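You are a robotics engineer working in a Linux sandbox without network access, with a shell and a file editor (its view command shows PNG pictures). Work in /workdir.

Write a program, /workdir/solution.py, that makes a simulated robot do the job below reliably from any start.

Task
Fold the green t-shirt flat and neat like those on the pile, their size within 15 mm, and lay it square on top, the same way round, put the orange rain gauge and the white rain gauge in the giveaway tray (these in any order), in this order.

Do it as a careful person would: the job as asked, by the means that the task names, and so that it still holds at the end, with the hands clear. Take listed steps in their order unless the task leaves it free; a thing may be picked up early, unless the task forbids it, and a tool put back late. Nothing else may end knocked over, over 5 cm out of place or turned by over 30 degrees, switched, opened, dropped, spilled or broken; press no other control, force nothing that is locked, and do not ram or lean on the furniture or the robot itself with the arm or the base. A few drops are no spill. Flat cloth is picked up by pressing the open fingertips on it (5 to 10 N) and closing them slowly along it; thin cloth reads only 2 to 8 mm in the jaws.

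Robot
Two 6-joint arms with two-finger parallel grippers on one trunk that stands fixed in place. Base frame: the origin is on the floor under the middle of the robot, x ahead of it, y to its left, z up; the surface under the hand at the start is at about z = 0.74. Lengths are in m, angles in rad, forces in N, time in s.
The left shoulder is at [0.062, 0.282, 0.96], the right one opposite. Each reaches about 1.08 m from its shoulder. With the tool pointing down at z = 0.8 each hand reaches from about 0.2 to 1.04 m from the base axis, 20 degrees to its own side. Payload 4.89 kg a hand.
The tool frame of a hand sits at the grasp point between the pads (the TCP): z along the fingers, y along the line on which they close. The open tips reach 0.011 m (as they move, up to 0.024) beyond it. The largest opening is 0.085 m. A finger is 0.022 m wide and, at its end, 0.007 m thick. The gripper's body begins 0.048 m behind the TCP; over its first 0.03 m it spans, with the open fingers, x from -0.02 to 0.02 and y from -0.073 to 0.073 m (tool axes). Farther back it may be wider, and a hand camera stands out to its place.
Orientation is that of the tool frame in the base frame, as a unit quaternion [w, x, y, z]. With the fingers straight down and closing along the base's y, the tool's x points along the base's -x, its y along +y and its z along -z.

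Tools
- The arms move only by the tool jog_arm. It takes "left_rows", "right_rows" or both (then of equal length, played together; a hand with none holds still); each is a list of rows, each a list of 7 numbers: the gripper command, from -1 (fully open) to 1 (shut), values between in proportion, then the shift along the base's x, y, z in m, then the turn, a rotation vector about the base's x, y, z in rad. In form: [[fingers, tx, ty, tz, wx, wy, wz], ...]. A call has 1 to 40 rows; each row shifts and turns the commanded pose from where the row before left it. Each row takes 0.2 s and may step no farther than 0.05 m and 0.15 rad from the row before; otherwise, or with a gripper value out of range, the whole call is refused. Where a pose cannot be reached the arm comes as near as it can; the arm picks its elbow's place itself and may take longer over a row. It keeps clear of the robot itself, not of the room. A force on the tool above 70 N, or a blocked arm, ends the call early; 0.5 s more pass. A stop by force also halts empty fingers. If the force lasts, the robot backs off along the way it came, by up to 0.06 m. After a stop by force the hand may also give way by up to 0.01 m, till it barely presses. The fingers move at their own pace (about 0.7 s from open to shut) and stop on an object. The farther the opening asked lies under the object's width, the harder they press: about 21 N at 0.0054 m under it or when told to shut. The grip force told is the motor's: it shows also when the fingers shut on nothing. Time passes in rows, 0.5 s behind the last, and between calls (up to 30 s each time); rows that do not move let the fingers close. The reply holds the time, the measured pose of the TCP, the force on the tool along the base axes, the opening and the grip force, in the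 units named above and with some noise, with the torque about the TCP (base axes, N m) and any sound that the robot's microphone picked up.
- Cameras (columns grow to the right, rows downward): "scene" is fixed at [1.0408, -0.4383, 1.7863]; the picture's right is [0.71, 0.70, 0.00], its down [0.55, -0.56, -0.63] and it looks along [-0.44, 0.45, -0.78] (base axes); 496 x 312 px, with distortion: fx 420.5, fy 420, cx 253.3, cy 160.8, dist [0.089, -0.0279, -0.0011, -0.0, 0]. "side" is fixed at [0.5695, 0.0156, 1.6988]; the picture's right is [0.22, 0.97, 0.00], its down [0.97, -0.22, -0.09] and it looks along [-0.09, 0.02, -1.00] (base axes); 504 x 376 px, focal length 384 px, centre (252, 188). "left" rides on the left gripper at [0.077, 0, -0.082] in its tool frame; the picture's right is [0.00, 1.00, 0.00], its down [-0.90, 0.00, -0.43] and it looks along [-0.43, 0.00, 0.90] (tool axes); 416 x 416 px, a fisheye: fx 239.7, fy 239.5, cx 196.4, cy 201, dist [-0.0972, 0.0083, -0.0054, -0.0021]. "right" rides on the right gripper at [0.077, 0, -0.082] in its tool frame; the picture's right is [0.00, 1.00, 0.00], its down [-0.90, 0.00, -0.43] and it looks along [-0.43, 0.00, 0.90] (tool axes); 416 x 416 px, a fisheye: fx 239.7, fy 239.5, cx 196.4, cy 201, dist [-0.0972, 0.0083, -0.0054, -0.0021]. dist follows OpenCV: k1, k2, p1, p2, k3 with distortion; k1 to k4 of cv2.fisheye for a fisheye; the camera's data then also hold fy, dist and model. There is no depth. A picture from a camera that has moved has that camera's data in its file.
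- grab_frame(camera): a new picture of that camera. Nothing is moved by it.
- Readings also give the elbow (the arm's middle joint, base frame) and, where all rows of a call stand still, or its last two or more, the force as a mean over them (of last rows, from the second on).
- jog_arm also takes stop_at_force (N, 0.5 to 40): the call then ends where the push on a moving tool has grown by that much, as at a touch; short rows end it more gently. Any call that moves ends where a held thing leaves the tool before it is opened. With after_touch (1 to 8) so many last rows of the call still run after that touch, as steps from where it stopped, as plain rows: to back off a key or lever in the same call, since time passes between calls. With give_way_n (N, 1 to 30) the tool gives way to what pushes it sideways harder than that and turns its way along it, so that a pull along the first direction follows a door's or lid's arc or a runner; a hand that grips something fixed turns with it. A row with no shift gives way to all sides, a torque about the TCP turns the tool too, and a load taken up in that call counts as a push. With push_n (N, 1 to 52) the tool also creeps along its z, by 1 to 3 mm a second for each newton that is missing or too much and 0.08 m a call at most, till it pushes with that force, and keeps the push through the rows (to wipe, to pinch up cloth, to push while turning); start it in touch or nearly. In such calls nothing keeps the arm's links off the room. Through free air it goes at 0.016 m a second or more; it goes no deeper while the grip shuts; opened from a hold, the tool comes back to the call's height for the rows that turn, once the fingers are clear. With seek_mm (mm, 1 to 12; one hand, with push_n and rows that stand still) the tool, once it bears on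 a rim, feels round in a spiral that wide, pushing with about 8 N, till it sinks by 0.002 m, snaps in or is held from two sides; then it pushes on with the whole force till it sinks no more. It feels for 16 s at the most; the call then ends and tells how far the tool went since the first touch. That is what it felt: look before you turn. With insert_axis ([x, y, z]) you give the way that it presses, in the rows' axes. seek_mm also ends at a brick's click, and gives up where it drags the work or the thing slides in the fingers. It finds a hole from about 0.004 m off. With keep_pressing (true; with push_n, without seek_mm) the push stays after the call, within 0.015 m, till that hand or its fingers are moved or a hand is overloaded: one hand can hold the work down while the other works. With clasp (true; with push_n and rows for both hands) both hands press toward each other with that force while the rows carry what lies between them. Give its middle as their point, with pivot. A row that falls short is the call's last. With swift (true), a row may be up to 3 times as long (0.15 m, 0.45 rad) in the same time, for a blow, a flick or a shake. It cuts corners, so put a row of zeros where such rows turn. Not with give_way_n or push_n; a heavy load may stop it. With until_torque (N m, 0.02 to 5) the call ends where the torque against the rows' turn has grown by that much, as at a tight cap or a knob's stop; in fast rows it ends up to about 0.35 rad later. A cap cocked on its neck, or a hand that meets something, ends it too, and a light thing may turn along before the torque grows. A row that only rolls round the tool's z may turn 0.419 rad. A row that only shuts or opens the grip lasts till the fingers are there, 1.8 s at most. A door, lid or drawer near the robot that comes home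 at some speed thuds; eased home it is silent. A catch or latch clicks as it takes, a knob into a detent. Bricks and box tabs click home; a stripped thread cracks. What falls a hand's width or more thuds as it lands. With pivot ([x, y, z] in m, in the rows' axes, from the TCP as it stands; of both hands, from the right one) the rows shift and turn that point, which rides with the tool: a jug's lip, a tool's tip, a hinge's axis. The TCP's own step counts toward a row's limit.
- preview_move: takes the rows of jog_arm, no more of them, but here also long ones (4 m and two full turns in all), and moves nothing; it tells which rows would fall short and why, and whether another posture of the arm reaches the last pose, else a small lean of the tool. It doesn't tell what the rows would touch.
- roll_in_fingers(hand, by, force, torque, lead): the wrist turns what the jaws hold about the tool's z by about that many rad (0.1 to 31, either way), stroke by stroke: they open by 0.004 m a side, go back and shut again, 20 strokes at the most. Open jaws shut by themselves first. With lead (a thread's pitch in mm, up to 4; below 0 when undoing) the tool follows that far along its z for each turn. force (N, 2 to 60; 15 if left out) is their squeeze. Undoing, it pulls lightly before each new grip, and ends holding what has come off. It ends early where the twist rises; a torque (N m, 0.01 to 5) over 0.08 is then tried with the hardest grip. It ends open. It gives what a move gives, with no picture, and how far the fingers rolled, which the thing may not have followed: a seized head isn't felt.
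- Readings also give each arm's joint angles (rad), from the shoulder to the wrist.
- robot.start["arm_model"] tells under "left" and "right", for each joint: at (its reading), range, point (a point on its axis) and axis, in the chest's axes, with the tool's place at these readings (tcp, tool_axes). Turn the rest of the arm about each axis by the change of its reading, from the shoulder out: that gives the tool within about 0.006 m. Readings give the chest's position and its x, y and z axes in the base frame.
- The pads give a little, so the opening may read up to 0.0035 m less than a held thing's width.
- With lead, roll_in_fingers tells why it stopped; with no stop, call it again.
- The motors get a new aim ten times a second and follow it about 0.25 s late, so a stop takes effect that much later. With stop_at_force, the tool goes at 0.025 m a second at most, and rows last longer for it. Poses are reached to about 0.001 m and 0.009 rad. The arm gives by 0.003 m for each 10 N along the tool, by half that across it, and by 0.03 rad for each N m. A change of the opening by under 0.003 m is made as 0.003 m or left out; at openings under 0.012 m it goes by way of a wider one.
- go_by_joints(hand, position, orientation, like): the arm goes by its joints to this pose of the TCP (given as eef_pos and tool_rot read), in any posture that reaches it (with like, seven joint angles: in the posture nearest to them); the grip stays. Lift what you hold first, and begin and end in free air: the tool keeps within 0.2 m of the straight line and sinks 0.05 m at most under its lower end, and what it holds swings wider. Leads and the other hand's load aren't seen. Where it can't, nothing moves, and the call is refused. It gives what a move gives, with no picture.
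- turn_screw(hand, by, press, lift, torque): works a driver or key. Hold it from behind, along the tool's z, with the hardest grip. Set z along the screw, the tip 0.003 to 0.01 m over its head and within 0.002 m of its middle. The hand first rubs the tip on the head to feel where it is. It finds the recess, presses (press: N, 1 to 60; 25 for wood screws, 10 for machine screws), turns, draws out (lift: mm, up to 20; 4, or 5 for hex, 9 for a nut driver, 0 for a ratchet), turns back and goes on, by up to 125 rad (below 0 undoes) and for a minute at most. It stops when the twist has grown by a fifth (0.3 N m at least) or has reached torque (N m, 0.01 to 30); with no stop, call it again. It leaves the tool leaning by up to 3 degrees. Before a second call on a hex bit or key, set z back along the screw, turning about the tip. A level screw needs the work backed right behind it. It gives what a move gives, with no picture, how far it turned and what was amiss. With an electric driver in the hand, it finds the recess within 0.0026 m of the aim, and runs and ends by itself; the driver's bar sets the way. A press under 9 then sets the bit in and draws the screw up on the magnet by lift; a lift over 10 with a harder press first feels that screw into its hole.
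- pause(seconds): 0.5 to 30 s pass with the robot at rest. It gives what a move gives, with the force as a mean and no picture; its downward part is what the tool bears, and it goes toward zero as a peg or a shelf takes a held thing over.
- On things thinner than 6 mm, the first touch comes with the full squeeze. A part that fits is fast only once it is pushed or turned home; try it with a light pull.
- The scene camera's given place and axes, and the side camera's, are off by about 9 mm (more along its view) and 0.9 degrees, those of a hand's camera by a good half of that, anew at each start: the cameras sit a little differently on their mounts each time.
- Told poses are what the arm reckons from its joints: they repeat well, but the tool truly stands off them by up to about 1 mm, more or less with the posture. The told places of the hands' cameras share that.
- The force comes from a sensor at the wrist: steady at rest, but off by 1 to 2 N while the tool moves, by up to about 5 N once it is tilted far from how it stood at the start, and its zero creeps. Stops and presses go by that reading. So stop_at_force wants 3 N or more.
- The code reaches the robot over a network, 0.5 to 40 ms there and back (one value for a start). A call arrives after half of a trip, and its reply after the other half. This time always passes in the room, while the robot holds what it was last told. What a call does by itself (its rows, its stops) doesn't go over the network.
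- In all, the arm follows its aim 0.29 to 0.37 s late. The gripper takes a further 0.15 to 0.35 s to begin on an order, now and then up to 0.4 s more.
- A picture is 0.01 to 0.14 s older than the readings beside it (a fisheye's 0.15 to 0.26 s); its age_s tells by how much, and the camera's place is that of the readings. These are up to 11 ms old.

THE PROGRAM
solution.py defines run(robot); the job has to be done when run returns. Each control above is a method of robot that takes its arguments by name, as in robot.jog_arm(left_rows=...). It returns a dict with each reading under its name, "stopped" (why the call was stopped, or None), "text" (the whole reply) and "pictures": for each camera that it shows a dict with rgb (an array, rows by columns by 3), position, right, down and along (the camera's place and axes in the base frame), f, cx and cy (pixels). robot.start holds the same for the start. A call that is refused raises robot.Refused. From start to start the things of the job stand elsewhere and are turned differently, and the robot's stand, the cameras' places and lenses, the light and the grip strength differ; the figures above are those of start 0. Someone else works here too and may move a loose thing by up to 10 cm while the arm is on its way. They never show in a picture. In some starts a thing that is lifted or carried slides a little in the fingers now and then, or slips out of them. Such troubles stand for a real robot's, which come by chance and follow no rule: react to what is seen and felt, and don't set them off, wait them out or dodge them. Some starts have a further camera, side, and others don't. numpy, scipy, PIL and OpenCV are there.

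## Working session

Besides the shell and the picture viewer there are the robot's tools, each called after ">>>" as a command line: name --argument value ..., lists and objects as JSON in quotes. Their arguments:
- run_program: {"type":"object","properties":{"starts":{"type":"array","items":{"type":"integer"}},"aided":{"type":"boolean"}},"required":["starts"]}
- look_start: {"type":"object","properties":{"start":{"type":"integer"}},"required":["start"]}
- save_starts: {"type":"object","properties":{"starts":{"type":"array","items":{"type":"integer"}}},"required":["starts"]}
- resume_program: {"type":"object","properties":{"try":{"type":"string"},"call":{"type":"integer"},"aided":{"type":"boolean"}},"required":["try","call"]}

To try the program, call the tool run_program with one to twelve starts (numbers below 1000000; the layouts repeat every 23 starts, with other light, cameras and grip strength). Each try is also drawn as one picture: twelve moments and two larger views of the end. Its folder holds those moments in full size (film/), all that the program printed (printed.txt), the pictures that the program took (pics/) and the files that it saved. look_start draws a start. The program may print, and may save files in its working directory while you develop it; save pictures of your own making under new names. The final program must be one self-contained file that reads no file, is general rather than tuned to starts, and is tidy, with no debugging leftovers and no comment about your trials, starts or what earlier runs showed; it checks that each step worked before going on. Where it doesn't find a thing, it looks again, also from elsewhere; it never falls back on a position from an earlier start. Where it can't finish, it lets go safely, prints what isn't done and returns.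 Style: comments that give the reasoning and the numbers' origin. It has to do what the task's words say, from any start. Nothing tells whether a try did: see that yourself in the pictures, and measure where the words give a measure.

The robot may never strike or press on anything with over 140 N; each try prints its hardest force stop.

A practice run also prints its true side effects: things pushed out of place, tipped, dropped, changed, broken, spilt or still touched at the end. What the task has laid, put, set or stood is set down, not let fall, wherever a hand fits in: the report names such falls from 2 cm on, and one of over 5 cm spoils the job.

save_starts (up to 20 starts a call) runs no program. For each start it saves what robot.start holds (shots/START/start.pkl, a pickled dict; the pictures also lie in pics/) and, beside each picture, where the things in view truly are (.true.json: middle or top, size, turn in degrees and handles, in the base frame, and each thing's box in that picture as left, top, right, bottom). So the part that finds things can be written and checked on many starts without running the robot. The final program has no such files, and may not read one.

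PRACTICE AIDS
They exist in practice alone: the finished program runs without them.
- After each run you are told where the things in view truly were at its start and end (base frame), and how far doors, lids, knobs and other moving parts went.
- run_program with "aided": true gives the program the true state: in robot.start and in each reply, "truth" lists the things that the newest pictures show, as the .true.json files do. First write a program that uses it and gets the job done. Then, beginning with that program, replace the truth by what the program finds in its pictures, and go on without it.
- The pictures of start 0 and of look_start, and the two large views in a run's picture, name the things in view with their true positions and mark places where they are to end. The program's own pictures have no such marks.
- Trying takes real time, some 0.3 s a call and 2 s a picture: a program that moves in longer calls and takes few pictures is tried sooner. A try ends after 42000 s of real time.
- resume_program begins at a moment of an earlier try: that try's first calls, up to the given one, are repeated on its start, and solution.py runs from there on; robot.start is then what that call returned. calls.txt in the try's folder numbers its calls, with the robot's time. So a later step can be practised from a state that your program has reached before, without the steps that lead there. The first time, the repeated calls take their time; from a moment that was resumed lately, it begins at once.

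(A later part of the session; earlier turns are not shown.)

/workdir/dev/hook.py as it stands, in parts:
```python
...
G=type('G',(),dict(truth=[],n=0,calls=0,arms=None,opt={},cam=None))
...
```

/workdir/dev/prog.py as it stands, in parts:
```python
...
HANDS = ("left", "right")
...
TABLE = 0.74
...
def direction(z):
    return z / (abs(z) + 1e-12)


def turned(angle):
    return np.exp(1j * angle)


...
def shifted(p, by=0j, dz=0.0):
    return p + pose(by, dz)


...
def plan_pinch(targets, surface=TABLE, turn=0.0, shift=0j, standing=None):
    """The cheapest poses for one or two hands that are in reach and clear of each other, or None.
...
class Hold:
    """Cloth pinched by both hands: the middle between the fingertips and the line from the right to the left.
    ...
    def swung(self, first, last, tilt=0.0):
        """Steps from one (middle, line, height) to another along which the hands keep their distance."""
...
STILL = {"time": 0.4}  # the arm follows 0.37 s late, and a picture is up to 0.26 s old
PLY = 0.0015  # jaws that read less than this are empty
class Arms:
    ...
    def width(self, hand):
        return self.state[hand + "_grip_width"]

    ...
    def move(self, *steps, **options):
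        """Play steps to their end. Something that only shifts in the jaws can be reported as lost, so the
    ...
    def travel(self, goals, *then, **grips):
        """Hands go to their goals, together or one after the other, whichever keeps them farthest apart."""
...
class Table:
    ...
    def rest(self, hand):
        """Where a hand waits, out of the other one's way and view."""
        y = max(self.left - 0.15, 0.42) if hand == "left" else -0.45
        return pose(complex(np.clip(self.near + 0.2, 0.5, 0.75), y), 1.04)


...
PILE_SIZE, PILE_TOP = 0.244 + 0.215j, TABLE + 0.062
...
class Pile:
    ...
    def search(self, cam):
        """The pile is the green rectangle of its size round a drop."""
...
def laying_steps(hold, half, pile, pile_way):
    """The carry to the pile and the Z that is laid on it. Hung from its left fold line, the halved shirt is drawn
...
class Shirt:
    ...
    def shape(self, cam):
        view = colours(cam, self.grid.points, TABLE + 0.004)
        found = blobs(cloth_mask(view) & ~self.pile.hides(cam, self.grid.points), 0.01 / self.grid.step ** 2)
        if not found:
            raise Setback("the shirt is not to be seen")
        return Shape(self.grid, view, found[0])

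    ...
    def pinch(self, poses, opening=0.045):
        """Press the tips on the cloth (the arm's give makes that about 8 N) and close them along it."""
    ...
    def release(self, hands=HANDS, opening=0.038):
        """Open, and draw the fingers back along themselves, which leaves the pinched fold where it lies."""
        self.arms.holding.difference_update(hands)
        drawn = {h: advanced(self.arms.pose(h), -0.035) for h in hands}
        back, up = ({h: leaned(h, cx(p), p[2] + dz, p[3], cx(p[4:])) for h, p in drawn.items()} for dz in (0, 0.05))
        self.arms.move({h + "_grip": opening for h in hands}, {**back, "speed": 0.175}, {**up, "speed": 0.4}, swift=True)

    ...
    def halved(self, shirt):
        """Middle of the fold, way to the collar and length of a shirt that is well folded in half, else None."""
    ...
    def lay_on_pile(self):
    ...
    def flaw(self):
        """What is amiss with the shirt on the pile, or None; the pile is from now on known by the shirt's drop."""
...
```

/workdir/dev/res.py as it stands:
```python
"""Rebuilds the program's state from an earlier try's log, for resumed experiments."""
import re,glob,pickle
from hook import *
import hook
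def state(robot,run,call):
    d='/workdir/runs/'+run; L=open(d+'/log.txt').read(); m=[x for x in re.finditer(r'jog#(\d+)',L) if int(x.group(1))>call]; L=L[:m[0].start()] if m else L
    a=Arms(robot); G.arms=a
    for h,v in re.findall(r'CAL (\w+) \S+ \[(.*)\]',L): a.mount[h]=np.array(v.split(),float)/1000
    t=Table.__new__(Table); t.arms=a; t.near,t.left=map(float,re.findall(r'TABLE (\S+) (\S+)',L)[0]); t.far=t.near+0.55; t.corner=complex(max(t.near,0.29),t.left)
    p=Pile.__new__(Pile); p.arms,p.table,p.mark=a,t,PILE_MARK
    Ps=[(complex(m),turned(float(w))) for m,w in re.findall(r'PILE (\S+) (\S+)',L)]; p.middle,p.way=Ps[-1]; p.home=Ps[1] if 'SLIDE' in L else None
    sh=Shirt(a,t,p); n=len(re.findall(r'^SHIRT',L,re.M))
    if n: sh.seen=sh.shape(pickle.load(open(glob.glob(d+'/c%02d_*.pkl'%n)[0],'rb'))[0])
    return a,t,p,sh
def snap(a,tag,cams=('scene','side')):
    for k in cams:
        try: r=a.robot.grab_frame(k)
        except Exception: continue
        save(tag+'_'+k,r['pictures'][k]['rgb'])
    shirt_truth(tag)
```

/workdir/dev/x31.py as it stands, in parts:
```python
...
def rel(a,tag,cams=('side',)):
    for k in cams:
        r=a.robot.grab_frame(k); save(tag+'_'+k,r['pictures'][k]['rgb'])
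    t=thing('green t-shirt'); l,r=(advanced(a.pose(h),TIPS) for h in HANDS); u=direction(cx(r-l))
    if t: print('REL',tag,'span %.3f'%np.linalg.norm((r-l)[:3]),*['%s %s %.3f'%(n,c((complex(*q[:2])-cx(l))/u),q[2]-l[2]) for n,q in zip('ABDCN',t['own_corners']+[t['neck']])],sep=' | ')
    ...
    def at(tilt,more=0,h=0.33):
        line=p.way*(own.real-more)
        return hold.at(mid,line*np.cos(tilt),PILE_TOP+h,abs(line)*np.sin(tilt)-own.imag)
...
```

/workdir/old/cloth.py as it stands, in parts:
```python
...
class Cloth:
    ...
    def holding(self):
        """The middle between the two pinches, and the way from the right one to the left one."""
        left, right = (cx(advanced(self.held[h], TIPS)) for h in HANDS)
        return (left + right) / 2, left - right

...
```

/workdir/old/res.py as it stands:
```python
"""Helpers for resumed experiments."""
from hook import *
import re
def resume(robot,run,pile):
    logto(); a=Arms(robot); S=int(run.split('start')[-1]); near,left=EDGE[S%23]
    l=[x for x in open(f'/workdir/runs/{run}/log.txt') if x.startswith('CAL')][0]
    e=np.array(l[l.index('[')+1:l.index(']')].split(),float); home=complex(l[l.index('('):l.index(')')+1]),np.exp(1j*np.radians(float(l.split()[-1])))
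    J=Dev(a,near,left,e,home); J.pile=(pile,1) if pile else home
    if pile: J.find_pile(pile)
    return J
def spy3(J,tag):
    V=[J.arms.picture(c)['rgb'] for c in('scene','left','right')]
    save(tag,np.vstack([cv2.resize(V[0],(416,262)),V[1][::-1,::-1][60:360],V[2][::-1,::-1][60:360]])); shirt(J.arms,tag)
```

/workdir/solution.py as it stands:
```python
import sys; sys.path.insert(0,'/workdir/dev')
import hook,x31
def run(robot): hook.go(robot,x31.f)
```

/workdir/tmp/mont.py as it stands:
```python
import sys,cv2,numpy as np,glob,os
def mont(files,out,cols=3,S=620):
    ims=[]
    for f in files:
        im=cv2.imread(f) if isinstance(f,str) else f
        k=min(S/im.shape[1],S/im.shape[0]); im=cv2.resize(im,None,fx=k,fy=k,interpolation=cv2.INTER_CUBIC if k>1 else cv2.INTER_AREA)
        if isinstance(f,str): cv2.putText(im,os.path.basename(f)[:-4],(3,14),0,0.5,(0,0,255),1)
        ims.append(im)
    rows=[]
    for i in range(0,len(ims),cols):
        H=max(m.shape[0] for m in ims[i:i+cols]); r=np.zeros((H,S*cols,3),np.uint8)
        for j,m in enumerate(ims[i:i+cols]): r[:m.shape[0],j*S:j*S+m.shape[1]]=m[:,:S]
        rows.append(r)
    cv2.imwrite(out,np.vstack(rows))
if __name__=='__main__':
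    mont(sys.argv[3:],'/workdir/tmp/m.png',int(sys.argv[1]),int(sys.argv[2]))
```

View /workdir/tmp/m.png

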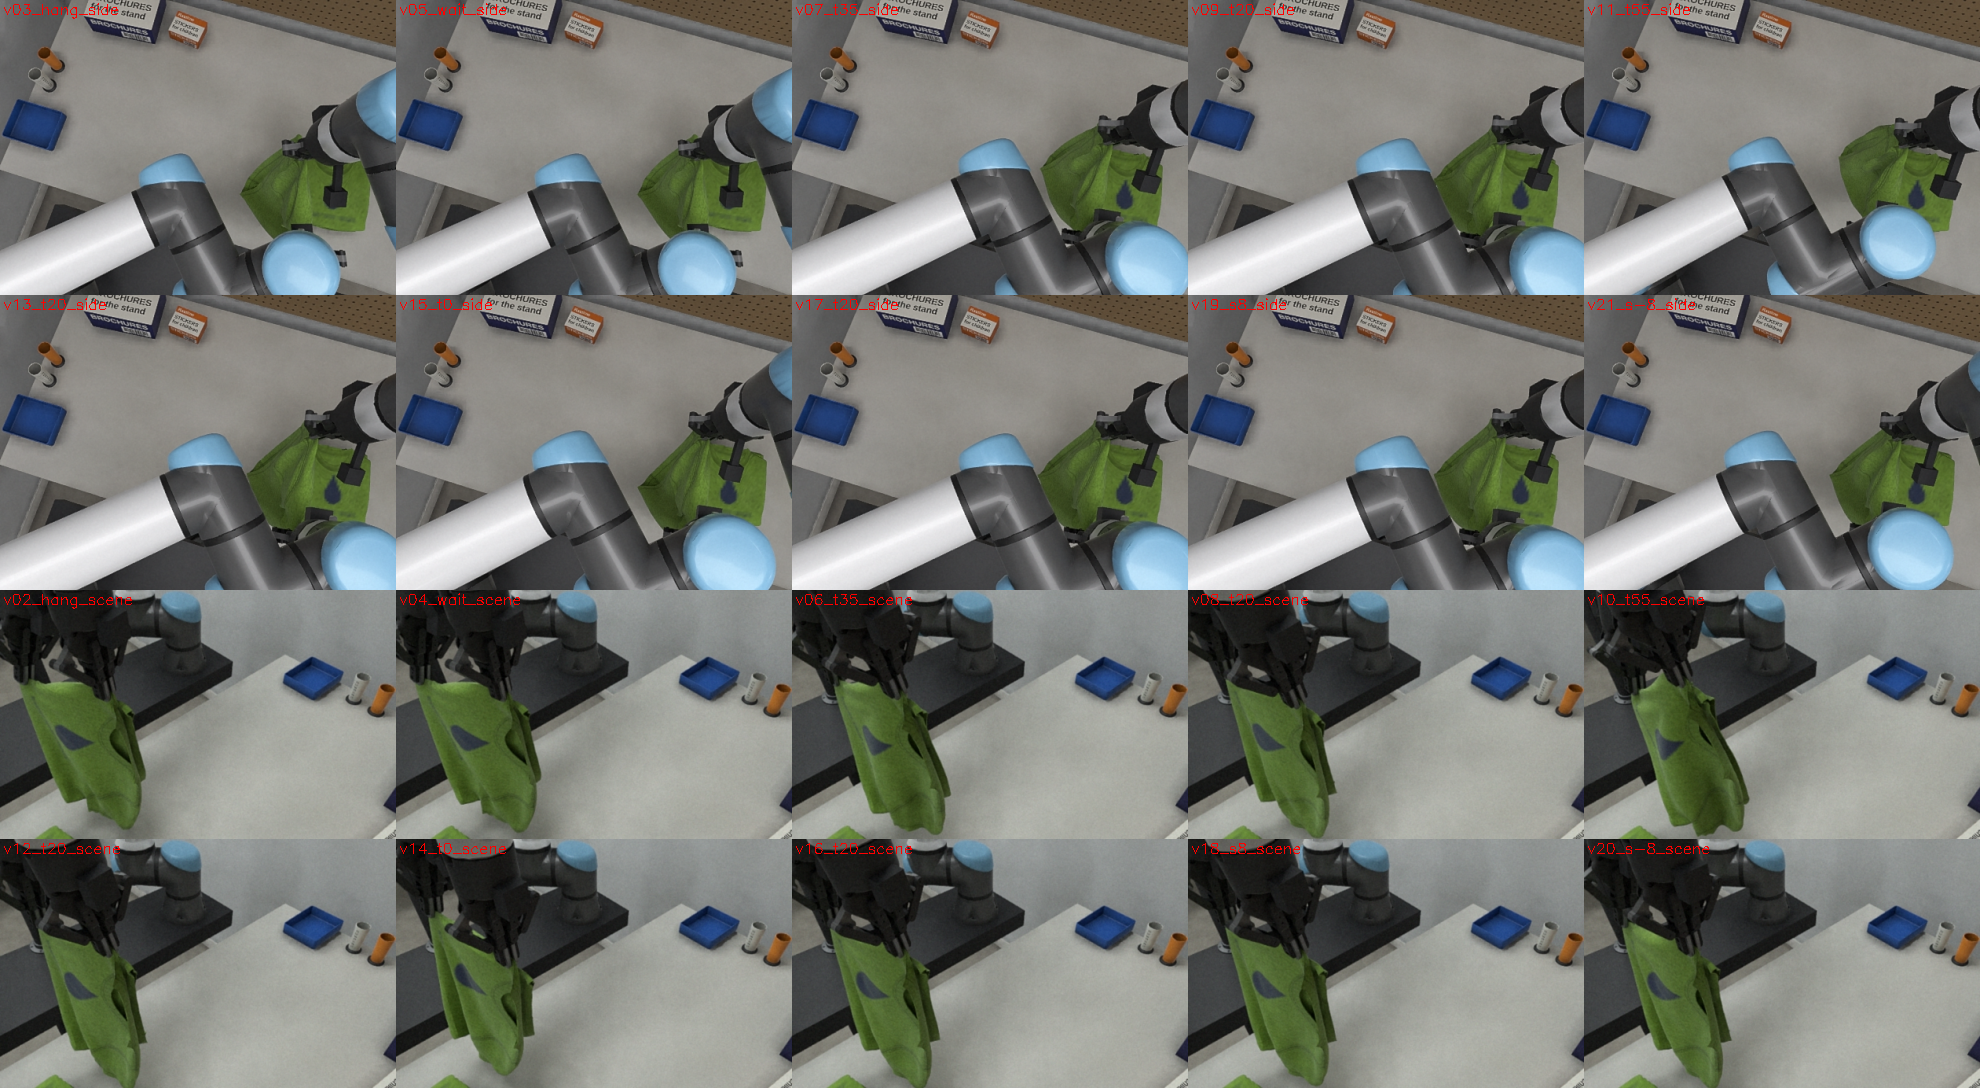

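```bash
cd /workdir && cat > tmp/p31.py <<'EOF'
import re,glob,sys,numpy as np
for d in sorted(glob.glob('runs/02[3-5]_*')+glob.glob('runs/030_*')+glob.glob('runs/03[2-9]_*')):
    try: L=open(d+'/log.txt').read()
    except: continue
    for m in re.finditer(r'lay_on_pile>pinch>travel L \[(.*?)\] (\S+) R \[(.*?)\] (\S+)',L):
        own=np.array(eval(re.findall(r'SHIRT .* own (\[\[.*?\]\])',L[:m.start()])[-1])); n=np.array(eval(re.findall(r'neck (\[.*?\])',L[:m.start()])[-1]))
        l,r=[complex(*np.array(m.group(k).split(),float)[:2]) for k in(1,3)]; u=(r-l)/abs(r-l); Z=(own[:,0]+1j*own[:,1]-r)/u
        res=re.search(r'RESULT laid .* own \[(.*?)\]',L[m.end():]); o=re.search(r'OUTLINE x (\S+) (\S+)',L[m.end():]); h=re.findall(r'HALF ok.*(\[.*\])',L[:m.start()])
        w=re.search(r'lay_on_pile L \[.*?\] (\S+) R \[.*?\] (\S+)',L[m.end():])
        if res: print(d[5:],'span %.3f'%abs(r-l),m.group(2),m.group(4),w.groups(),'A %.3f%+.3f B %.3f%+.3f'%(Z[0].real,Z[0].imag,Z[1].real,Z[1].imag),'Bz %.3f'%own[1,2],'->',res.group(1).replace('j ','j|').replace(' ','').split('|')[:3],o.groups())
EOF
python tmp/p31.py; python tmp/mont.py 4 495 runs/030_start97/v08_lay*.png runs/030_start98/v08_lay*.png runs/030_start102/v*lay_on_pile.png runs/030_start104/v*lay_on_pile.png runs/030_start109/v*lay_on_pile.png runs/030_start111/v*lay_on_pile.png
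```

```text
024_start46 span 0.189 0.0043 0.0065 ('0.0043', '0.0053') A 0.041+0.052 B 0.033-0.286 Bz 0.753 -> ['0.124+0.06j', '0.082+0.011j', '0.013+0.048j'] ('-0.128', '0.119')
024_start58 span 0.194 0.0053 0.0053 ('0.0047', '0.0047') A 0.039+0.056 B 0.005-0.231 Bz 0.748 -> ['0.123+0.054j', '0.103-0.017j', '0.008+0.051j'] ('-0.130', '0.124')
024_start65 span 0.196 0.0039 0.0037 ('0.0037', '0.0032') A 0.030+0.053 B 0.032-0.280 Bz 0.741 -> ['0.101+0.058j', '0.013+0.028j', '0.037+0.05j'] ('-0.157', '0.119')
024_start66 span 0.202 0.0064 0.0044 ('0.0053', '0.0035') A 0.023+0.045 B 0.022-0.280 Bz 0.746 -> ['0.12+0.066j', '0.08-0.009j', '0.025+0.042j'] ('-0.127', '0.120')
024_start77 span 0.190 0.0044 0.0055 ('0.0040', '0.0053') A 0.020+0.064 B 0.006-0.262 Bz 0.742 -> ['0.108+0.041j', '0.089-0.012j', '0.026+0.041j'] ('-0.122', '0.126')
024_start79 span 0.184 0.0048 0.0065 ('0.0041', '0.0055') A 0.038+0.061 B 0.038-0.283 Bz 0.750 -> ['0.112+0.037j', '0.098-0.002j', '0.01+0.057j'] ('-0.125', '0.123')
025_start50 span 0.191 0.0051 0.0047 ('0.0047', '0.0047') A 0.033+0.052 B 0.025-0.275 Bz 0.742 -> ['0.117+0.079j', '0.077-0.007j', '-0.02+0.037j'] ('-0.134', '0.122')
025_start50 span 0.190 0.0047 0.0055 ('0.0047', '0.0051') A 0.026+0.050 B 0.013-0.269 Bz 0.755 -> ['0.109+0.073j', '0.072-0.022j', '-0.015+0.039j'] ('-0.140', '0.114')
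025_start53 span 0.183 0.0044 0.0060 ('0.0044', '0.0056') A 0.035+0.049 B 0.020-0.301 Bz 0.742 -> ['0.118+0.084j', '0.065+0.008j', '-0.012+0.043j'] ('-0.136', '0.113')
025_start68 span 0.192 0.0051 0.0048 ('0.0048', '0.0044') A 0.031+0.054 B -0.014-0.271 Bz 0.750 -> ['0.117+0.075j', '0.069-0.017j', '-0.013+0.029j'] ('-0.138', '0.118')
025_start68 span 0.194 0.0048 0.0048 ('0.0044', '0.0044') A 0.028+0.047 B 0.009-0.278 Bz 0.744 -> ['0.104+0.103j', '0.055+0.018j', '-0.025+0.059j'] ('-0.147', '0.128')
025_start71 span 0.199 0.0053 0.0046 ('0.0049', '0.0042') A 0.030+0.048 B -0.038-0.247 Bz 0.742 -> ['0.117+0.097j', '0.059-0.011j', '-0.021+0.035j'] ('-0.142', '0.118')
025_start71 span 0.197 0.0046 0.0034 ('0.0042', '0.0030') A 0.029+0.051 B 0.018-0.276 Bz 0.750 -> ['0.101+0.059j', '0.032+0.025j', '-0.015+0.061j'] ('-0.156', '0.134')
025_start74 span 0.199 0.0032 0.0036 ('0.0032', '0.0032') A 0.022+0.049 B -0.012-0.269 Bz 0.746 -> ['0.104+0.044j', '0.008-0.043j', '0.024+0.017j'] ('-0.141', '0.127')
025_start88 span 0.208 0.0043 0.0036 ('0.0040', '0.0036') A 0.020+0.054 B -0.011-0.256 Bz 0.748 -> ['0.126+0.094j', '0.068-0.009j', '0.+0.034j'] ('-0.136', '0.126')
030_start102 span 0.187 0.0044 0.0044 ('0.0039', '0.0039') A 0.031+0.052 B 0.007-0.294 Bz 0.757 -> ['0.109+0.034j', '0.028-0.j', '0.019+0.039j'] ('-0.149', '0.124')
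030_start102 span 0.187 0.0055 0.0060 ('0.0053', '0.0055') A 0.024+0.053 B 0.020-0.288 Bz 0.749 -> ['0.105+0.052j', '0.084-0.02j', '0.025+0.03j'] ('-0.120', '0.127')
030_start104 span 0.191 0.0056 0.0048 ('0.0052', '0.0048') A 0.030+0.048 B 0.025-0.268 Bz 0.742 -> ['0.118+0.075j', '0.091-0.01j', '0.001+0.035j'] ('-0.122', '0.119')
030_start109 span 0.187 0.0035 0.0051 ('0.0035', '0.0051') A 0.042+0.043 B 0.019-0.296 Bz 0.742 -> ['0.121+0.079j', '0.084-0.007j', '0.006+0.032j'] ('-0.127', '0.119')
030_start111 span 0.189 0.0059 0.0035 ('0.0053', '0.0035') A 0.038+0.050 B 0.025-0.287 Bz 0.737 -> ['0.106+0.045j', '0.027-0.017j', '0.017+0.028j'] ('-0.147', '0.118')
030_start111 span 0.196 0.0059 0.0048 ('0.0040', '0.0040') A -0.005+0.009 B -0.013-0.246 Bz 0.742 -> ['0.104+0.102j', '0.093-0.045j', '-0.005+0.021j'] ('-0.124', '0.113')
030_start97 span 0.201 0.0048 0.0041 ('0.0043', '0.0036') A 0.001+0.059 B 0.006-0.273 Bz 0.750 -> ['0.104+0.046j', '0.084-0.02j', '0.037+0.034j'] ('-0.116', '0.135')
030_start98 span 0.191 0.0036 0.0045 ('0.0031', '0.0039') A 0.033+0.041 B -0.029-0.275 Bz 0.745 -> ['0.122+0.072j', '0.048-0.027j', '0.008+0.029j'] ('-0.127', '0.121')
```

```bash
cd /workdir && cat > dev/x32.py <<'EOF'
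from x31 import *
import json
def f(robot):
    Q=json.load(open('/workdir/tmp/queue.json')); o=Q.pop(0); json.dump(Q,open('/workdir/tmp/queue.json','w')); print('VARIANT',o)
    a,t,p,sh=state(robot,o.get('run','030_start102'),o.get('call',127)); half=sh.halved(sh.seen); fold,way,length=half
    pts=[fold+way*(al+0.5j*PILE_SIZE.imag) for al in (0.014+0.002j+complex(*o.get('l',(0,0))),length-0.045+0.008j+complex(*o.get('r',(0,0))))]
    poses=plan_pinch({h:(q,1j*way) for h,q in zip(HANDS,pts)},TABLE+2*PLY-o.get('deep',0),np.angle(1/way),-0.35j)
    if o.get('slow'):
        above=lambda dz:{h:shifted(q,dz=dz) for h,q in poses.items()}; op=o.get('open',0.04)
        a.travel(above(0.08),above(0.018),{**above(0),'time':0.4},*[{h+'_grip':w for h in HANDS} for w in np.linspace(op,0.013,o['slow'])],{h+'_grip':0 for h in HANDS},**{h+'_grip':op for h in HANDS}); a.holding.update(HANDS)
    else: sh.pinch(poses,o.get('open',0.04))
    hold=Hold(poses); rel(a,'pinch',('right','side'))
    if o.get('again'):
        sh.release(['right']); sh.pinch({'right':poses['right']},o.get('open',0.04)); rel(a,'pinch2',('right','side'))
    carry,lay=laying_steps(hold,half,p.middle,p.way)
    a.move(*carry,STILL,speed=0.3,swift=True); rel(a,'hang',('right','side'))
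    if o.get('lay',1):
        a.move(*lay[:-1],{**lay[-1],'speed':0.09},speed=0.2); sh.release(opening=0.03); a.travel({'left':t.rest('left')}); G.opt['oblique']=0; sh.flaw()
EOF
printf "import sys; sys.path.insert(0,'/workdir/dev')\nimport hook,x32\ndef run(robot): hook.go(robot,x32.f)\n" > solution.py; echo '[{"lay":0},{"open":0.03},{"deep":0.002},{"r":[0,-0.006]}]' > tmp/queue.json; python -c "
import sys; sys.path.insert(0,'dev'); import x32"
```

```text
(no output)
```

>>> resume_program --try "030_start102" --call 127 --aided true

```text
start 102: the program ran to its end; ended at 196 s after 6 calls; force stops 0; side effects: show pile was pushed out of place; show tee is still touched; picture: runs/032_start102/film.png
truly, at the start (base frame, m): green t-shirt middle [0.453, 0.086, 0.766], its own corners (two of the hem, then the upper outer ends) [[0.405, 0.051, 0.746], [0.419, 0.102, 0.742], [0.47, 0.056, 0.741], [0.416, 0.228, 0.747]], the middle of its top edge [0.482, 0.133, 0.742], 20% lying open; orange rain gauge middle [0.525, 0.214, 0.788], turned -180.0 degrees; giveaway tray top [0.353, 0.317, 0.744], turned -111.0 degrees; white rain gauge middle [0.644, 0.336, 0.788], turned -29.0 degrees; brochure box middle [0.845, 0.57, 0.785], turned -86.0 degrees; sticker box middle [0.845, 0.35, 0.765], turned -97.0 degrees; giveaway tray middle [0.353, 0.317, 0.76], turned -111.0 degrees; folded green t-shirt middle [0.469, -0.315, 0.792], turned -69.0 degrees; folded green t-shirt middle [0.472, -0.309, 0.771], turned -68.0 degrees
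truly, at the end (base frame, m): green t-shirt middle [0.364, -0.055, 0.988], its own corners (two of the hem, then the upper outer ends) [[0.46, -0.006, 1.082], [0.402, 0.027, 0.846], [0.434, -0.057, 0.767], [0.384, -0.005, 1.006]], the middle of its top edge [0.478, -0.024, 1.05], 15% lying open; orange rain gauge middle [0.596, 0.746, 0.788], turned -180.0 degrees; giveaway tray top [0.376, 0.728, 0.744], turned -90.0 degrees; white rain gauge middle [0.522, 0.747, 0.788], turned -29.0 degrees; folded green t-shirt middle [0.454, -0.238, 0.792], turned -81.0 degrees; folded green t-shirt middle [0.461, -0.226, 0.771], turned -80.0 degrees; folded green t-shirt middle [0.457, -0.232, 0.75], turned -83.0 degrees
```

>>> resume_program --try "030_start102" --call 127 --aided true

```text
start 102: the program ran to its end; ended at 211 s after 11 calls; force stops 0; side effects: show pile was pushed out of place; picture: runs/033_start102/film.png
truly, at the start (base frame, m): green t-shirt middle [0.453, 0.086, 0.766], its own corners (two of the hem, then the upper outer ends) [[0.405, 0.051, 0.746], [0.419, 0.102, 0.742], [0.47, 0.056, 0.741], [0.416, 0.228, 0.747]], the middle of its top edge [0.482, 0.133, 0.742], 20% lying open; orange rain gauge middle [0.525, 0.214, 0.788], turned -180.0 degrees; giveaway tray top [0.353, 0.317, 0.744], turned -111.0 degrees; white rain gauge middle [0.644, 0.336, 0.788], turned -29.0 degrees; brochure box middle [0.845, 0.57, 0.785], turned -86.0 degrees; sticker box middle [0.845, 0.35, 0.765], turned -97.0 degrees; giveaway tray middle [0.353, 0.317, 0.76], turned -111.0 degrees; folded green t-shirt middle [0.469, -0.315, 0.792], turned -69.0 degrees; folded green t-shirt middle [0.472, -0.309, 0.771], turned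 -68.0 degrees
truly, at the end (base frame, m): green t-shirt middle [0.388, -0.275, 0.798], its own corners (two of the hem, then the upper outer ends) [[0.265, -0.358, 0.755], [0.291, -0.348, 0.741], [0.464, -0.185, 0.803], [0.48, -0.271, 0.814]], the middle of its top edge [0.57, -0.233, 0.806], 36% lying open; orange rain gauge middle [0.596, 0.746, 0.788], turned -180.0 degrees; giveaway tray top [0.376, 0.728, 0.744], turned -90.0 degrees; white rain gauge middle [0.522, 0.747, 0.788], turned -29.0 degrees; folded green t-shirt middle [0.454, -0.238, 0.792], turned -81.0 degrees; folded green t-shirt middle [0.457, -0.232, 0.75], turned -83.0 degrees; giveaway tray middle [0.376, 0.728, 0.76], turned -90.0 degrees; brochure box middle [0.845, 0.57, 0.785], turned -86.0 degrees
```

>>> resume_program --try "030_start102" --call 127 --aided true

```text
start 102: the program ran to its end; ended at 209 s after 11 calls; force stops 0; side effects: show pile was pushed out of place; picture: runs/034_start102/film.png
truly, at the start (base frame, m): green t-shirt middle [0.453, 0.086, 0.766], its own corners (two of the hem, then the upper outer ends) [[0.405, 0.051, 0.746], [0.419, 0.102, 0.742], [0.47, 0.056, 0.741], [0.416, 0.228, 0.747]], the middle of its top edge [0.482, 0.133, 0.742], 20% lying open; orange rain gauge middle [0.525, 0.214, 0.788], turned -180.0 degrees; giveaway tray top [0.353, 0.317, 0.744], turned -111.0 degrees; white rain gauge middle [0.644, 0.336, 0.788], turned -29.0 degrees; brochure box middle [0.845, 0.57, 0.785], turned -86.0 degrees; sticker box middle [0.845, 0.35, 0.765], turned -97.0 degrees; giveaway tray middle [0.353, 0.317, 0.76], turned -111.0 degrees; folded green t-shirt middle [0.469, -0.315, 0.792], turned -69.0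 degrees; folded green t-shirt middle [0.472, -0.309, 0.771], turned -68.0 degrees
truly, at the end (base frame, m): green t-shirt middle [0.437, -0.247, 0.815], its own corners (two of the hem, then the upper outer ends) [[0.553, -0.183, 0.804], [0.478, -0.246, 0.808], [0.47, -0.198, 0.803], [0.482, -0.264, 0.809]], the middle of its top edge [0.569, -0.22, 0.805], 31% lying open; orange rain gauge middle [0.596, 0.746, 0.788], turned -180.0 degrees; giveaway tray top [0.376, 0.728, 0.744], turned -90.0 degrees; white rain gauge middle [0.522, 0.747, 0.788], turned -29.0 degrees; folded green t-shirt middle [0.454, -0.238, 0.792], turned -81.0 degrees; folded green t-shirt middle [0.457, -0.232, 0.75], turned -83.0 degrees; giveaway tray middle [0.376, 0.728, 0.76], turned -90.0 degrees; brochure box middle [0.845, 0.57, 0.785], turned -86.0 degrees
```

>>> resume_program --try "030_start102" --call 127 --aided true

```text
start 102: the program ran to its end; ended at 211 s after 11 calls; force stops 0; side effects: show pile was pushed out of place; picture: runs/035_start102/film.png
truly, at the start (base frame, m): green t-shirt middle [0.453, 0.086, 0.766], its own corners (two of the hem, then the upper outer ends) [[0.405, 0.051, 0.746], [0.419, 0.102, 0.742], [0.47, 0.056, 0.741], [0.416, 0.228, 0.747]], the middle of its top edge [0.482, 0.133, 0.742], 20% lying open; orange rain gauge middle [0.525, 0.214, 0.788], turned -180.0 degrees; giveaway tray top [0.353, 0.317, 0.744], turned -111.0 degrees; white rain gauge middle [0.644, 0.336, 0.788], turned -29.0 degrees; brochure box middle [0.845, 0.57, 0.785], turned -86.0 degrees; sticker box middle [0.845, 0.35, 0.765], turned -97.0 degrees; giveaway tray middle [0.353, 0.317, 0.76], turned -111.0 degrees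; folded green t-shirt middle [0.469, -0.315, 0.792], turned -69.0 degrees; folded green t-shirt middle [0.472, -0.309, 0.771], turned -68.0 degrees
truly, at the end (base frame, m): green t-shirt middle [0.44, -0.246, 0.816], its own corners (two of the hem, then the upper outer ends) [[0.553, -0.18, 0.804], [0.478, -0.256, 0.807], [0.483, -0.199, 0.803], [0.478, -0.265, 0.81]], the middle of its top edge [0.572, -0.214, 0.803], 30% lying open; orange rain gauge middle [0.596, 0.746, 0.788], turned -180.0 degrees; giveaway tray top [0.376, 0.728, 0.744], turned -90.0 degrees; white rain gauge middle [0.522, 0.747, 0.788], turned -29.0 degrees; folded green t-shirt middle [0.454, -0.238, 0.792], turned -81.0 degrees; folded green t-shirt middle [0.457, -0.232, 0.75], turned -83.0 degrees; giveaway tray middle [0.376, 0.728, 0.76], turned -90.0 degrees; brochure box middle [0.845, 0.57, 0.785], turned -86.0 degrees
```

```bash
cd /workdir; for d in runs/03[2-5]_*; do grep -E "VARIANT|REL|CRASH|Error|pinch>|RESULT|OUTL|FLAW" $d/log.txt | cut -c1-240; done
```

```text
VARIANT {'lay': 0}
  jog#1 t=190.8 pinch>travel L [0.623 0.165 0.768] 0.0044 R [ 0.63  -0.021  0.768] 0.0044 F 7 9  
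REL | pinch | span 0.186 | A 0.213+0.041j -0.003 | B 0.189-0.283j 0.007 | D 0.110-0.308j -0.004 | C 0.108+0.064j -0.004 | N 0.206-0.096j 0.017
REL | hang | span 0.195 | A 0.217+0.008j -0.015 | B 0.173+0.060j -0.250 | D 0.176-0.031j -0.330 | C 0.146+0.035j -0.091 | N 0.228-0.015j -0.047
VARIANT {'open': 0.03}
  jog#1 t=194.0 pinch>travel L [0.623 0.165 0.768] 0.0032 R [ 0.63  -0.022  0.768] 0.0044 F 6 10  
REL | pinch | span 0.187 | A 0.216+0.046j -0.003 | B 0.193-0.288j 0.008 | D 0.114-0.309j -0.004 | C 0.108+0.064j -0.004 | N 0.219-0.106j 0.007
REL | hang | span 0.196 | A -0.027+0.040j -0.246 | B -0.025-0.039j -0.354 | D 0.182-0.013j -0.340 | C 0.150+0.021j -0.102 | N 0.232-0.019j -0.058
FLAW it is creased
RESULT laid corners [ 0.101-0.106j  0.082+0.101j -0.134+0.076j -0.241-0.137j] sides [0.343 0.208 0.217 0.238] own [-0.205-0.089j -0.178-0.083j  0.018+0.051j  0.021-0.037j  0.115-0.013j] top 0.832 pile seen True
OUTLINE x -0.207 0.117 y -0.120 0.101 letters None mark -0.028-0.014j
VARIANT {'deep': 0.002}
  jog#1 t=191.8 pinch>travel L [0.623 0.165 0.768] 0.0044 R [ 0.631 -0.021  0.768] 0.0044 F 11 13  
REL | pinch | span 0.186 | A 0.214+0.041j -0.003 | B 0.196-0.279j 0.008 | D 0.115-0.309j -0.004 | C 0.109+0.063j -0.004 | N 0.209-0.095j 0.017
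REL | hang | span 0.195 | A 0.218+0.007j -0.013 | B 0.174+0.059j -0.250 | D 0.177-0.037j -0.328 | C 0.146+0.026j -0.092 | N 0.227-0.021j -0.046
FLAW it sticks out
RESULT laid corners [ 0.099-0.108j  0.127+0.087j -0.124+0.094j -0.135-0.105j] sides [0.234 0.197 0.251 0.199] own [0.106+0.039j 0.022-0.012j 0.022+0.037j 0.024-0.03j  0.116-0.j   ] top 0.836 pile seen True
OUTLINE x -0.155 0.121 y -0.109 0.110 letters ('-0.081-0.005j', '-0.011') mark -0.023-0.006j
VARIANT {'r': [0, -0.006]}
  jog#1 t=194.0 pinch>travel L [0.622 0.165 0.768] 0.0044 R [ 0.624 -0.022  0.768] 0.0060 F 7 9  
REL | pinch | span 0.187 | A 0.216+0.047j -0.003 | B 0.199-0.275j 0.008 | D 0.121-0.304j -0.004 | C 0.106+0.068j -0.004 | N 0.221-0.093j 0.005
REL | hang | span 0.194 | A 0.221+0.016j -0.009 | B 0.178-0.000j -0.256 | D 0.188-0.041j -0.327 | C 0.146+0.033j -0.103 | N 0.233-0.028j -0.043
FLAW it sticks out
RESULT laid corners [ 0.1  -0.107j  0.119+0.095j -0.125+0.088j -0.137-0.093j] sides [0.238 0.202 0.244 0.181] own [0.107+0.042j 0.021-0.022j 0.035+0.034j 0.019-0.03j  0.12 +0.005j] top 0.843 pile seen True
OUTLINE x -0.157 0.124 y -0.109 0.109 letters ('-0.078-0.004j', '0.029') mark -0.021-0.002j
```

```bash
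cd /workdir && cat > tmp/p32.py <<'EOF'
import sys,glob,cv2,numpy as np; sys.path.insert(0,'tmp')
from mont import mont
F=[]
for f in sum([sorted(glob.glob('runs/%s/v*lay_on_pile.png'%d)) for d in sys.argv[1:]],[]):
    im=cv2.imread(f); m=(im[...,1].astype(int)-im[...,0]>40); m[:,int(m.shape[1]*0.62):]=0; ys,xs=np.nonzero(m); y,x=int(np.median(ys)),int(np.median(xs))
    im=im[max(y-190,0):y+190,max(x-130,0):x+130].copy(); cv2.putText(im,f.split('/')[1][4:]+' '+f.split('/')[2][:3],(3,14),0,0.5,(0,0,255),1); F.append(im)
F=[cv2.resize(i,(390,570),interpolation=cv2.INTER_CUBIC) for i in F]; F+=[F[0]*0]*(-len(F)%5)
cv2.imwrite('tmp/m.png',np.vstack([np.hstack(F[i:i+5]) for i in range(0,len(F),5)]))
EOF
python tmp/p32.py 030_start102 030_start111 024_start65 025_start74 030_start104 030_start109 030_start98 030_start97; python tmp/mont.py 4 480 runs/03[2-5]_*/v*pinch_right.png runs/03[2-5]_*/v*hang_right.png >/dev/null; mv tmp/m.png tmp/m2.png; python tmp/p32.py 030_start102 030_start111 024_start65 025_start74 030_start104 030_start109 030_start98 030_start97
```

```text
(no output)
```

View /workdir/tmp/m.png

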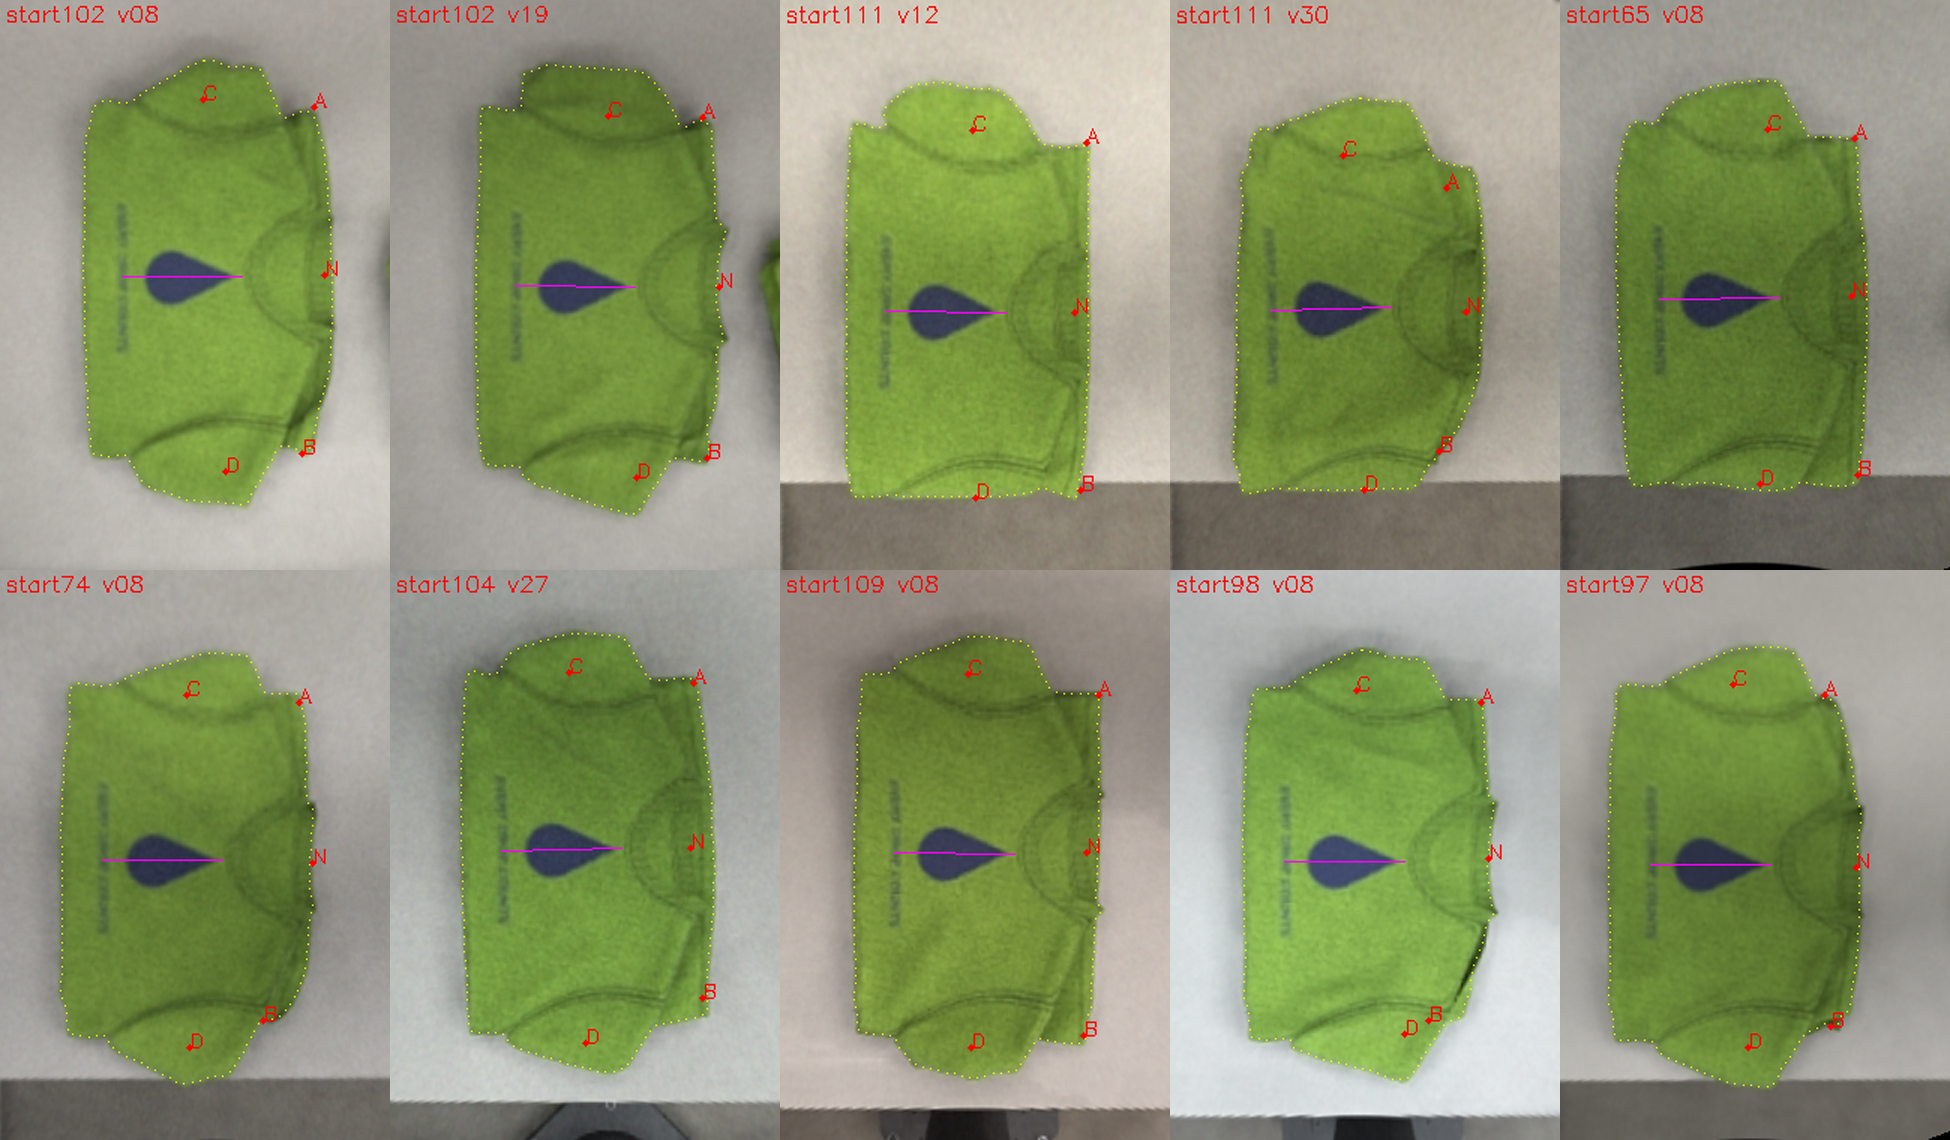

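View /workdir/tmp/m2.png

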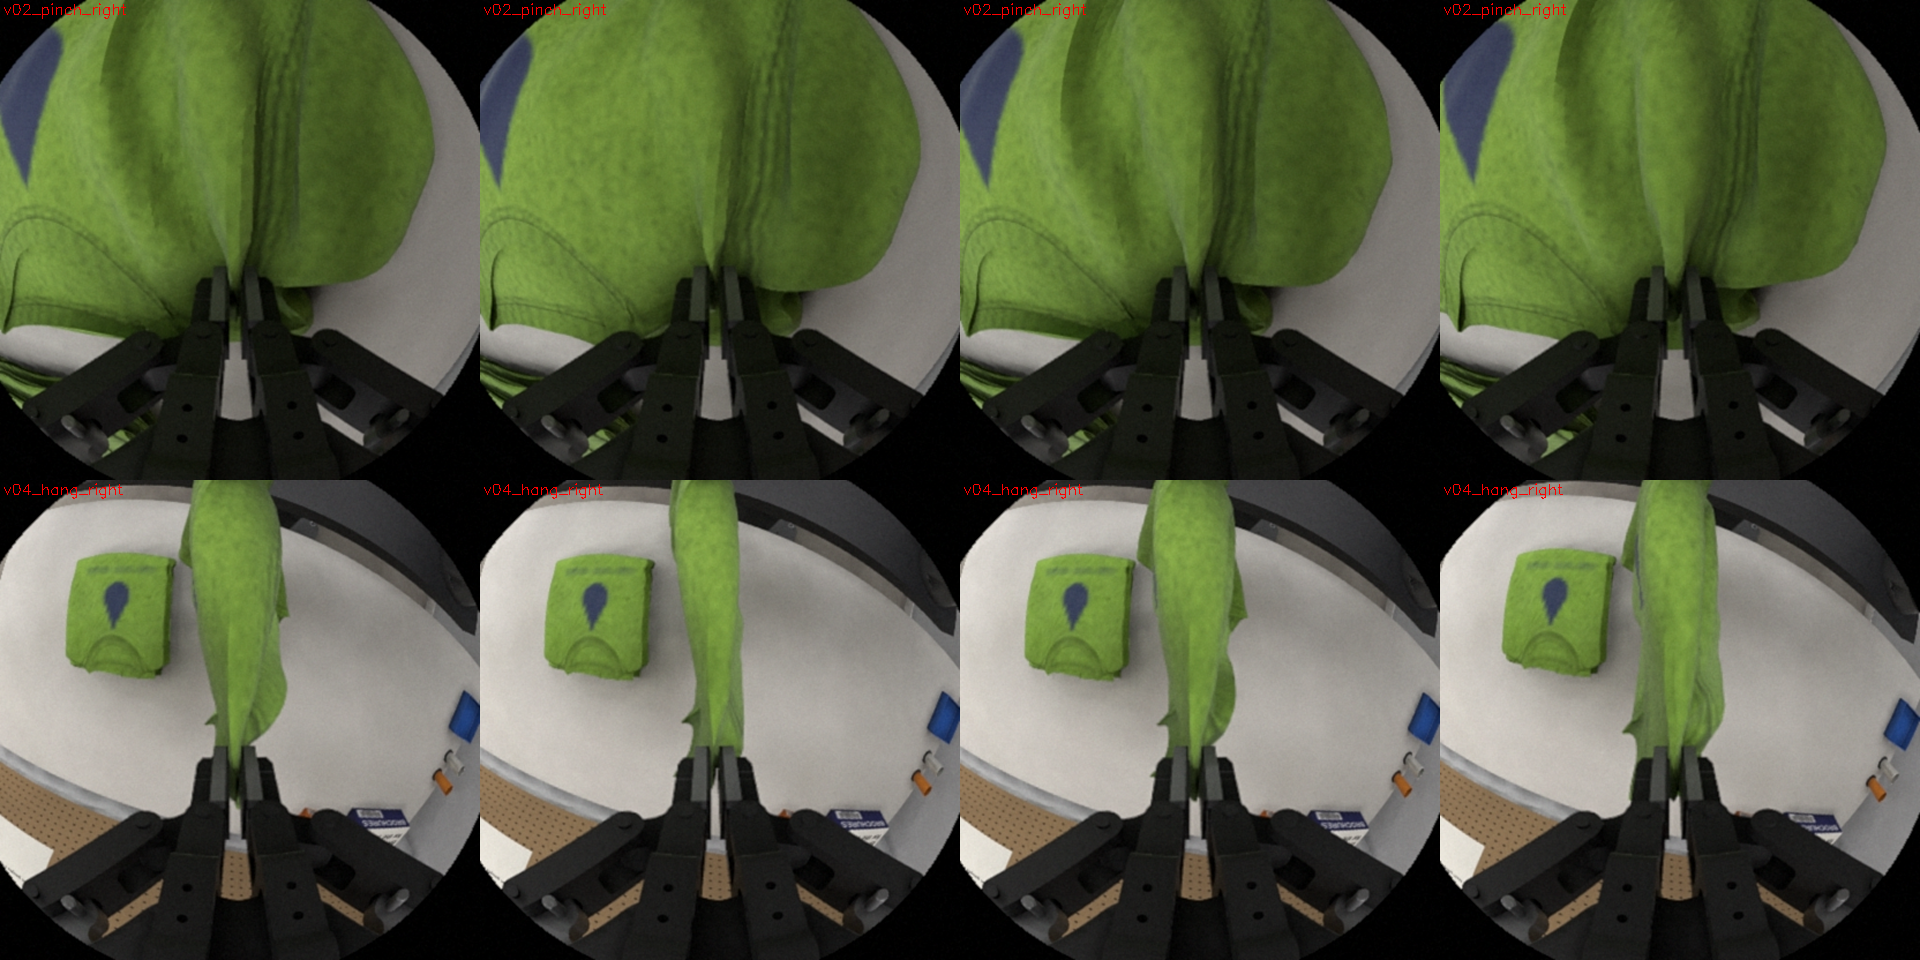

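```bash
cd /workdir; cat > dev/x33.py <<'EOF'
from x31 import *
import json
def steps(hold,half,pile,pile_way,o):
    fold,way,length=half; span=hold.line+o.get('stretch',0.008)*direction(hold.line); own,left=span/way,1j*pile_way; T=o.get('tilt',0.2); T0=o.get('lift',T)
    middle=pile+pile_way*(((hold.middle-fold)/way).real-length/2+0.003)
    def over(across,height,slope,tilt=0.0,lean=0.0):
        line=pile_way*complex(own.real,own.imag*np.cos(slope))
        return hold.at(middle+across*left-tilt*height*pile_way,line*np.cos(tilt)*turned(tilt),PILE_TOP+height,abs(span)*np.sin(tilt)-own.imag*np.sin(slope),-lean*left)
    lifted=hold.middle-1j*o.get('peel',0.2)*way,span,PILE_TOP+0.39
    beside=middle+0.2*left-0.25*T*pile_way,own*pile_way,lifted[2]
    carry=[hold.at(hold.middle-0.03j*way,span,TABLE+0.08),hold.at(*lifted,0.15*T0),*hold.swung(lifted,beside,0.2*T0),over(0.197,0.32,1.57,T)]
    lay=[over(0.077,0.26,1.7,T),over(-0.003,0.2,1.9,T/2),over(-0.063,0.17,2),over(-0.21,0.185,2),over(-0.103,0.15,1.57),over(0.043,0.05,0.3,lean=0.55),over(0.093,0.022,0,lean=0.55)]
    return carry,lay
def f(robot):
    Q=json.load(open('/workdir/tmp/queue.json')); o=Q.pop(0); json.dump(Q,open('/workdir/tmp/queue.json','w')); print('VARIANT',o)
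    a,t,p,sh=state(robot,o.get('run','030_start102'),o.get('call',127)); half=sh.halved(sh.seen); fold,way,length=half
    pts=[fold+way*(al+0.5j*PILE_SIZE.imag) for al in (0.014+0.002j+complex(*o.get('l',(0,0))),length-0.045+0.008j+complex(*o.get('r',(0,0))))]
    poses=plan_pinch({h:(q,1j*way) for h,q in zip(HANDS,pts)},TABLE+2*PLY-o.get('deep',0),np.angle(1/way),-0.35j)
    above=lambda dz:{h:shifted(q,dz=dz) for h,q in poses.items()}
    a.travel(above(0.08),above(0.018),{**above(0),'time':0.4},{h+'_grip':0 for h in HANDS},left_grip=o.get('openl',0.04),right_grip=o.get('openr',0.04)); a.holding.update(HANDS)
    print('WIDTH',a.width('left'),a.width('right'))
    hold=Hold(poses); rel(a,'pinch',('side',))
    carry,lay=steps(hold,half,p.middle,p.way,o)
    a.move(*carry,STILL,speed=o.get('speed',0.3),swift=True); rel(a,'hang',('right','scene','side'))
    if o.get('lay',1):
        a.move(*lay[:-1],{**lay[-1],'speed':0.09},speed=0.2); sh.release(opening=0.03); a.travel({'left':t.rest('left')}); G.opt['oblique']=0; sh.flaw()
EOF
printf "import sys; sys.path.insert(0,'/workdir/dev')\nimport hook,x33\ndef run(robot): hook.go(robot,x33.f)\n" > solution.py; echo '[{"tilt":0.0},{"tilt":0.1},{"openr":0.055,"openl":0.055}]' > tmp/queue.json; python -c "
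import sys; sys.path.insert(0,'dev'); import x33"; cat > tmp/q.sh <<'EOF'
cd /workdir; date; F=""; for d in $(ls -d runs/* | tail -$1); do grep -E "VARIANT|REL|CRASH|Error|WIDTH|RESULT|OUTL|FLAW|SETB" $d/log.txt | cut -c1-240; F="$F $(ls $d/v*hang_scene.png $d/v*hang_right.png $d/v*laid.png)"; done; python tmp/mont.py 3 500 $F
EOF
```

```text
(no output)
```

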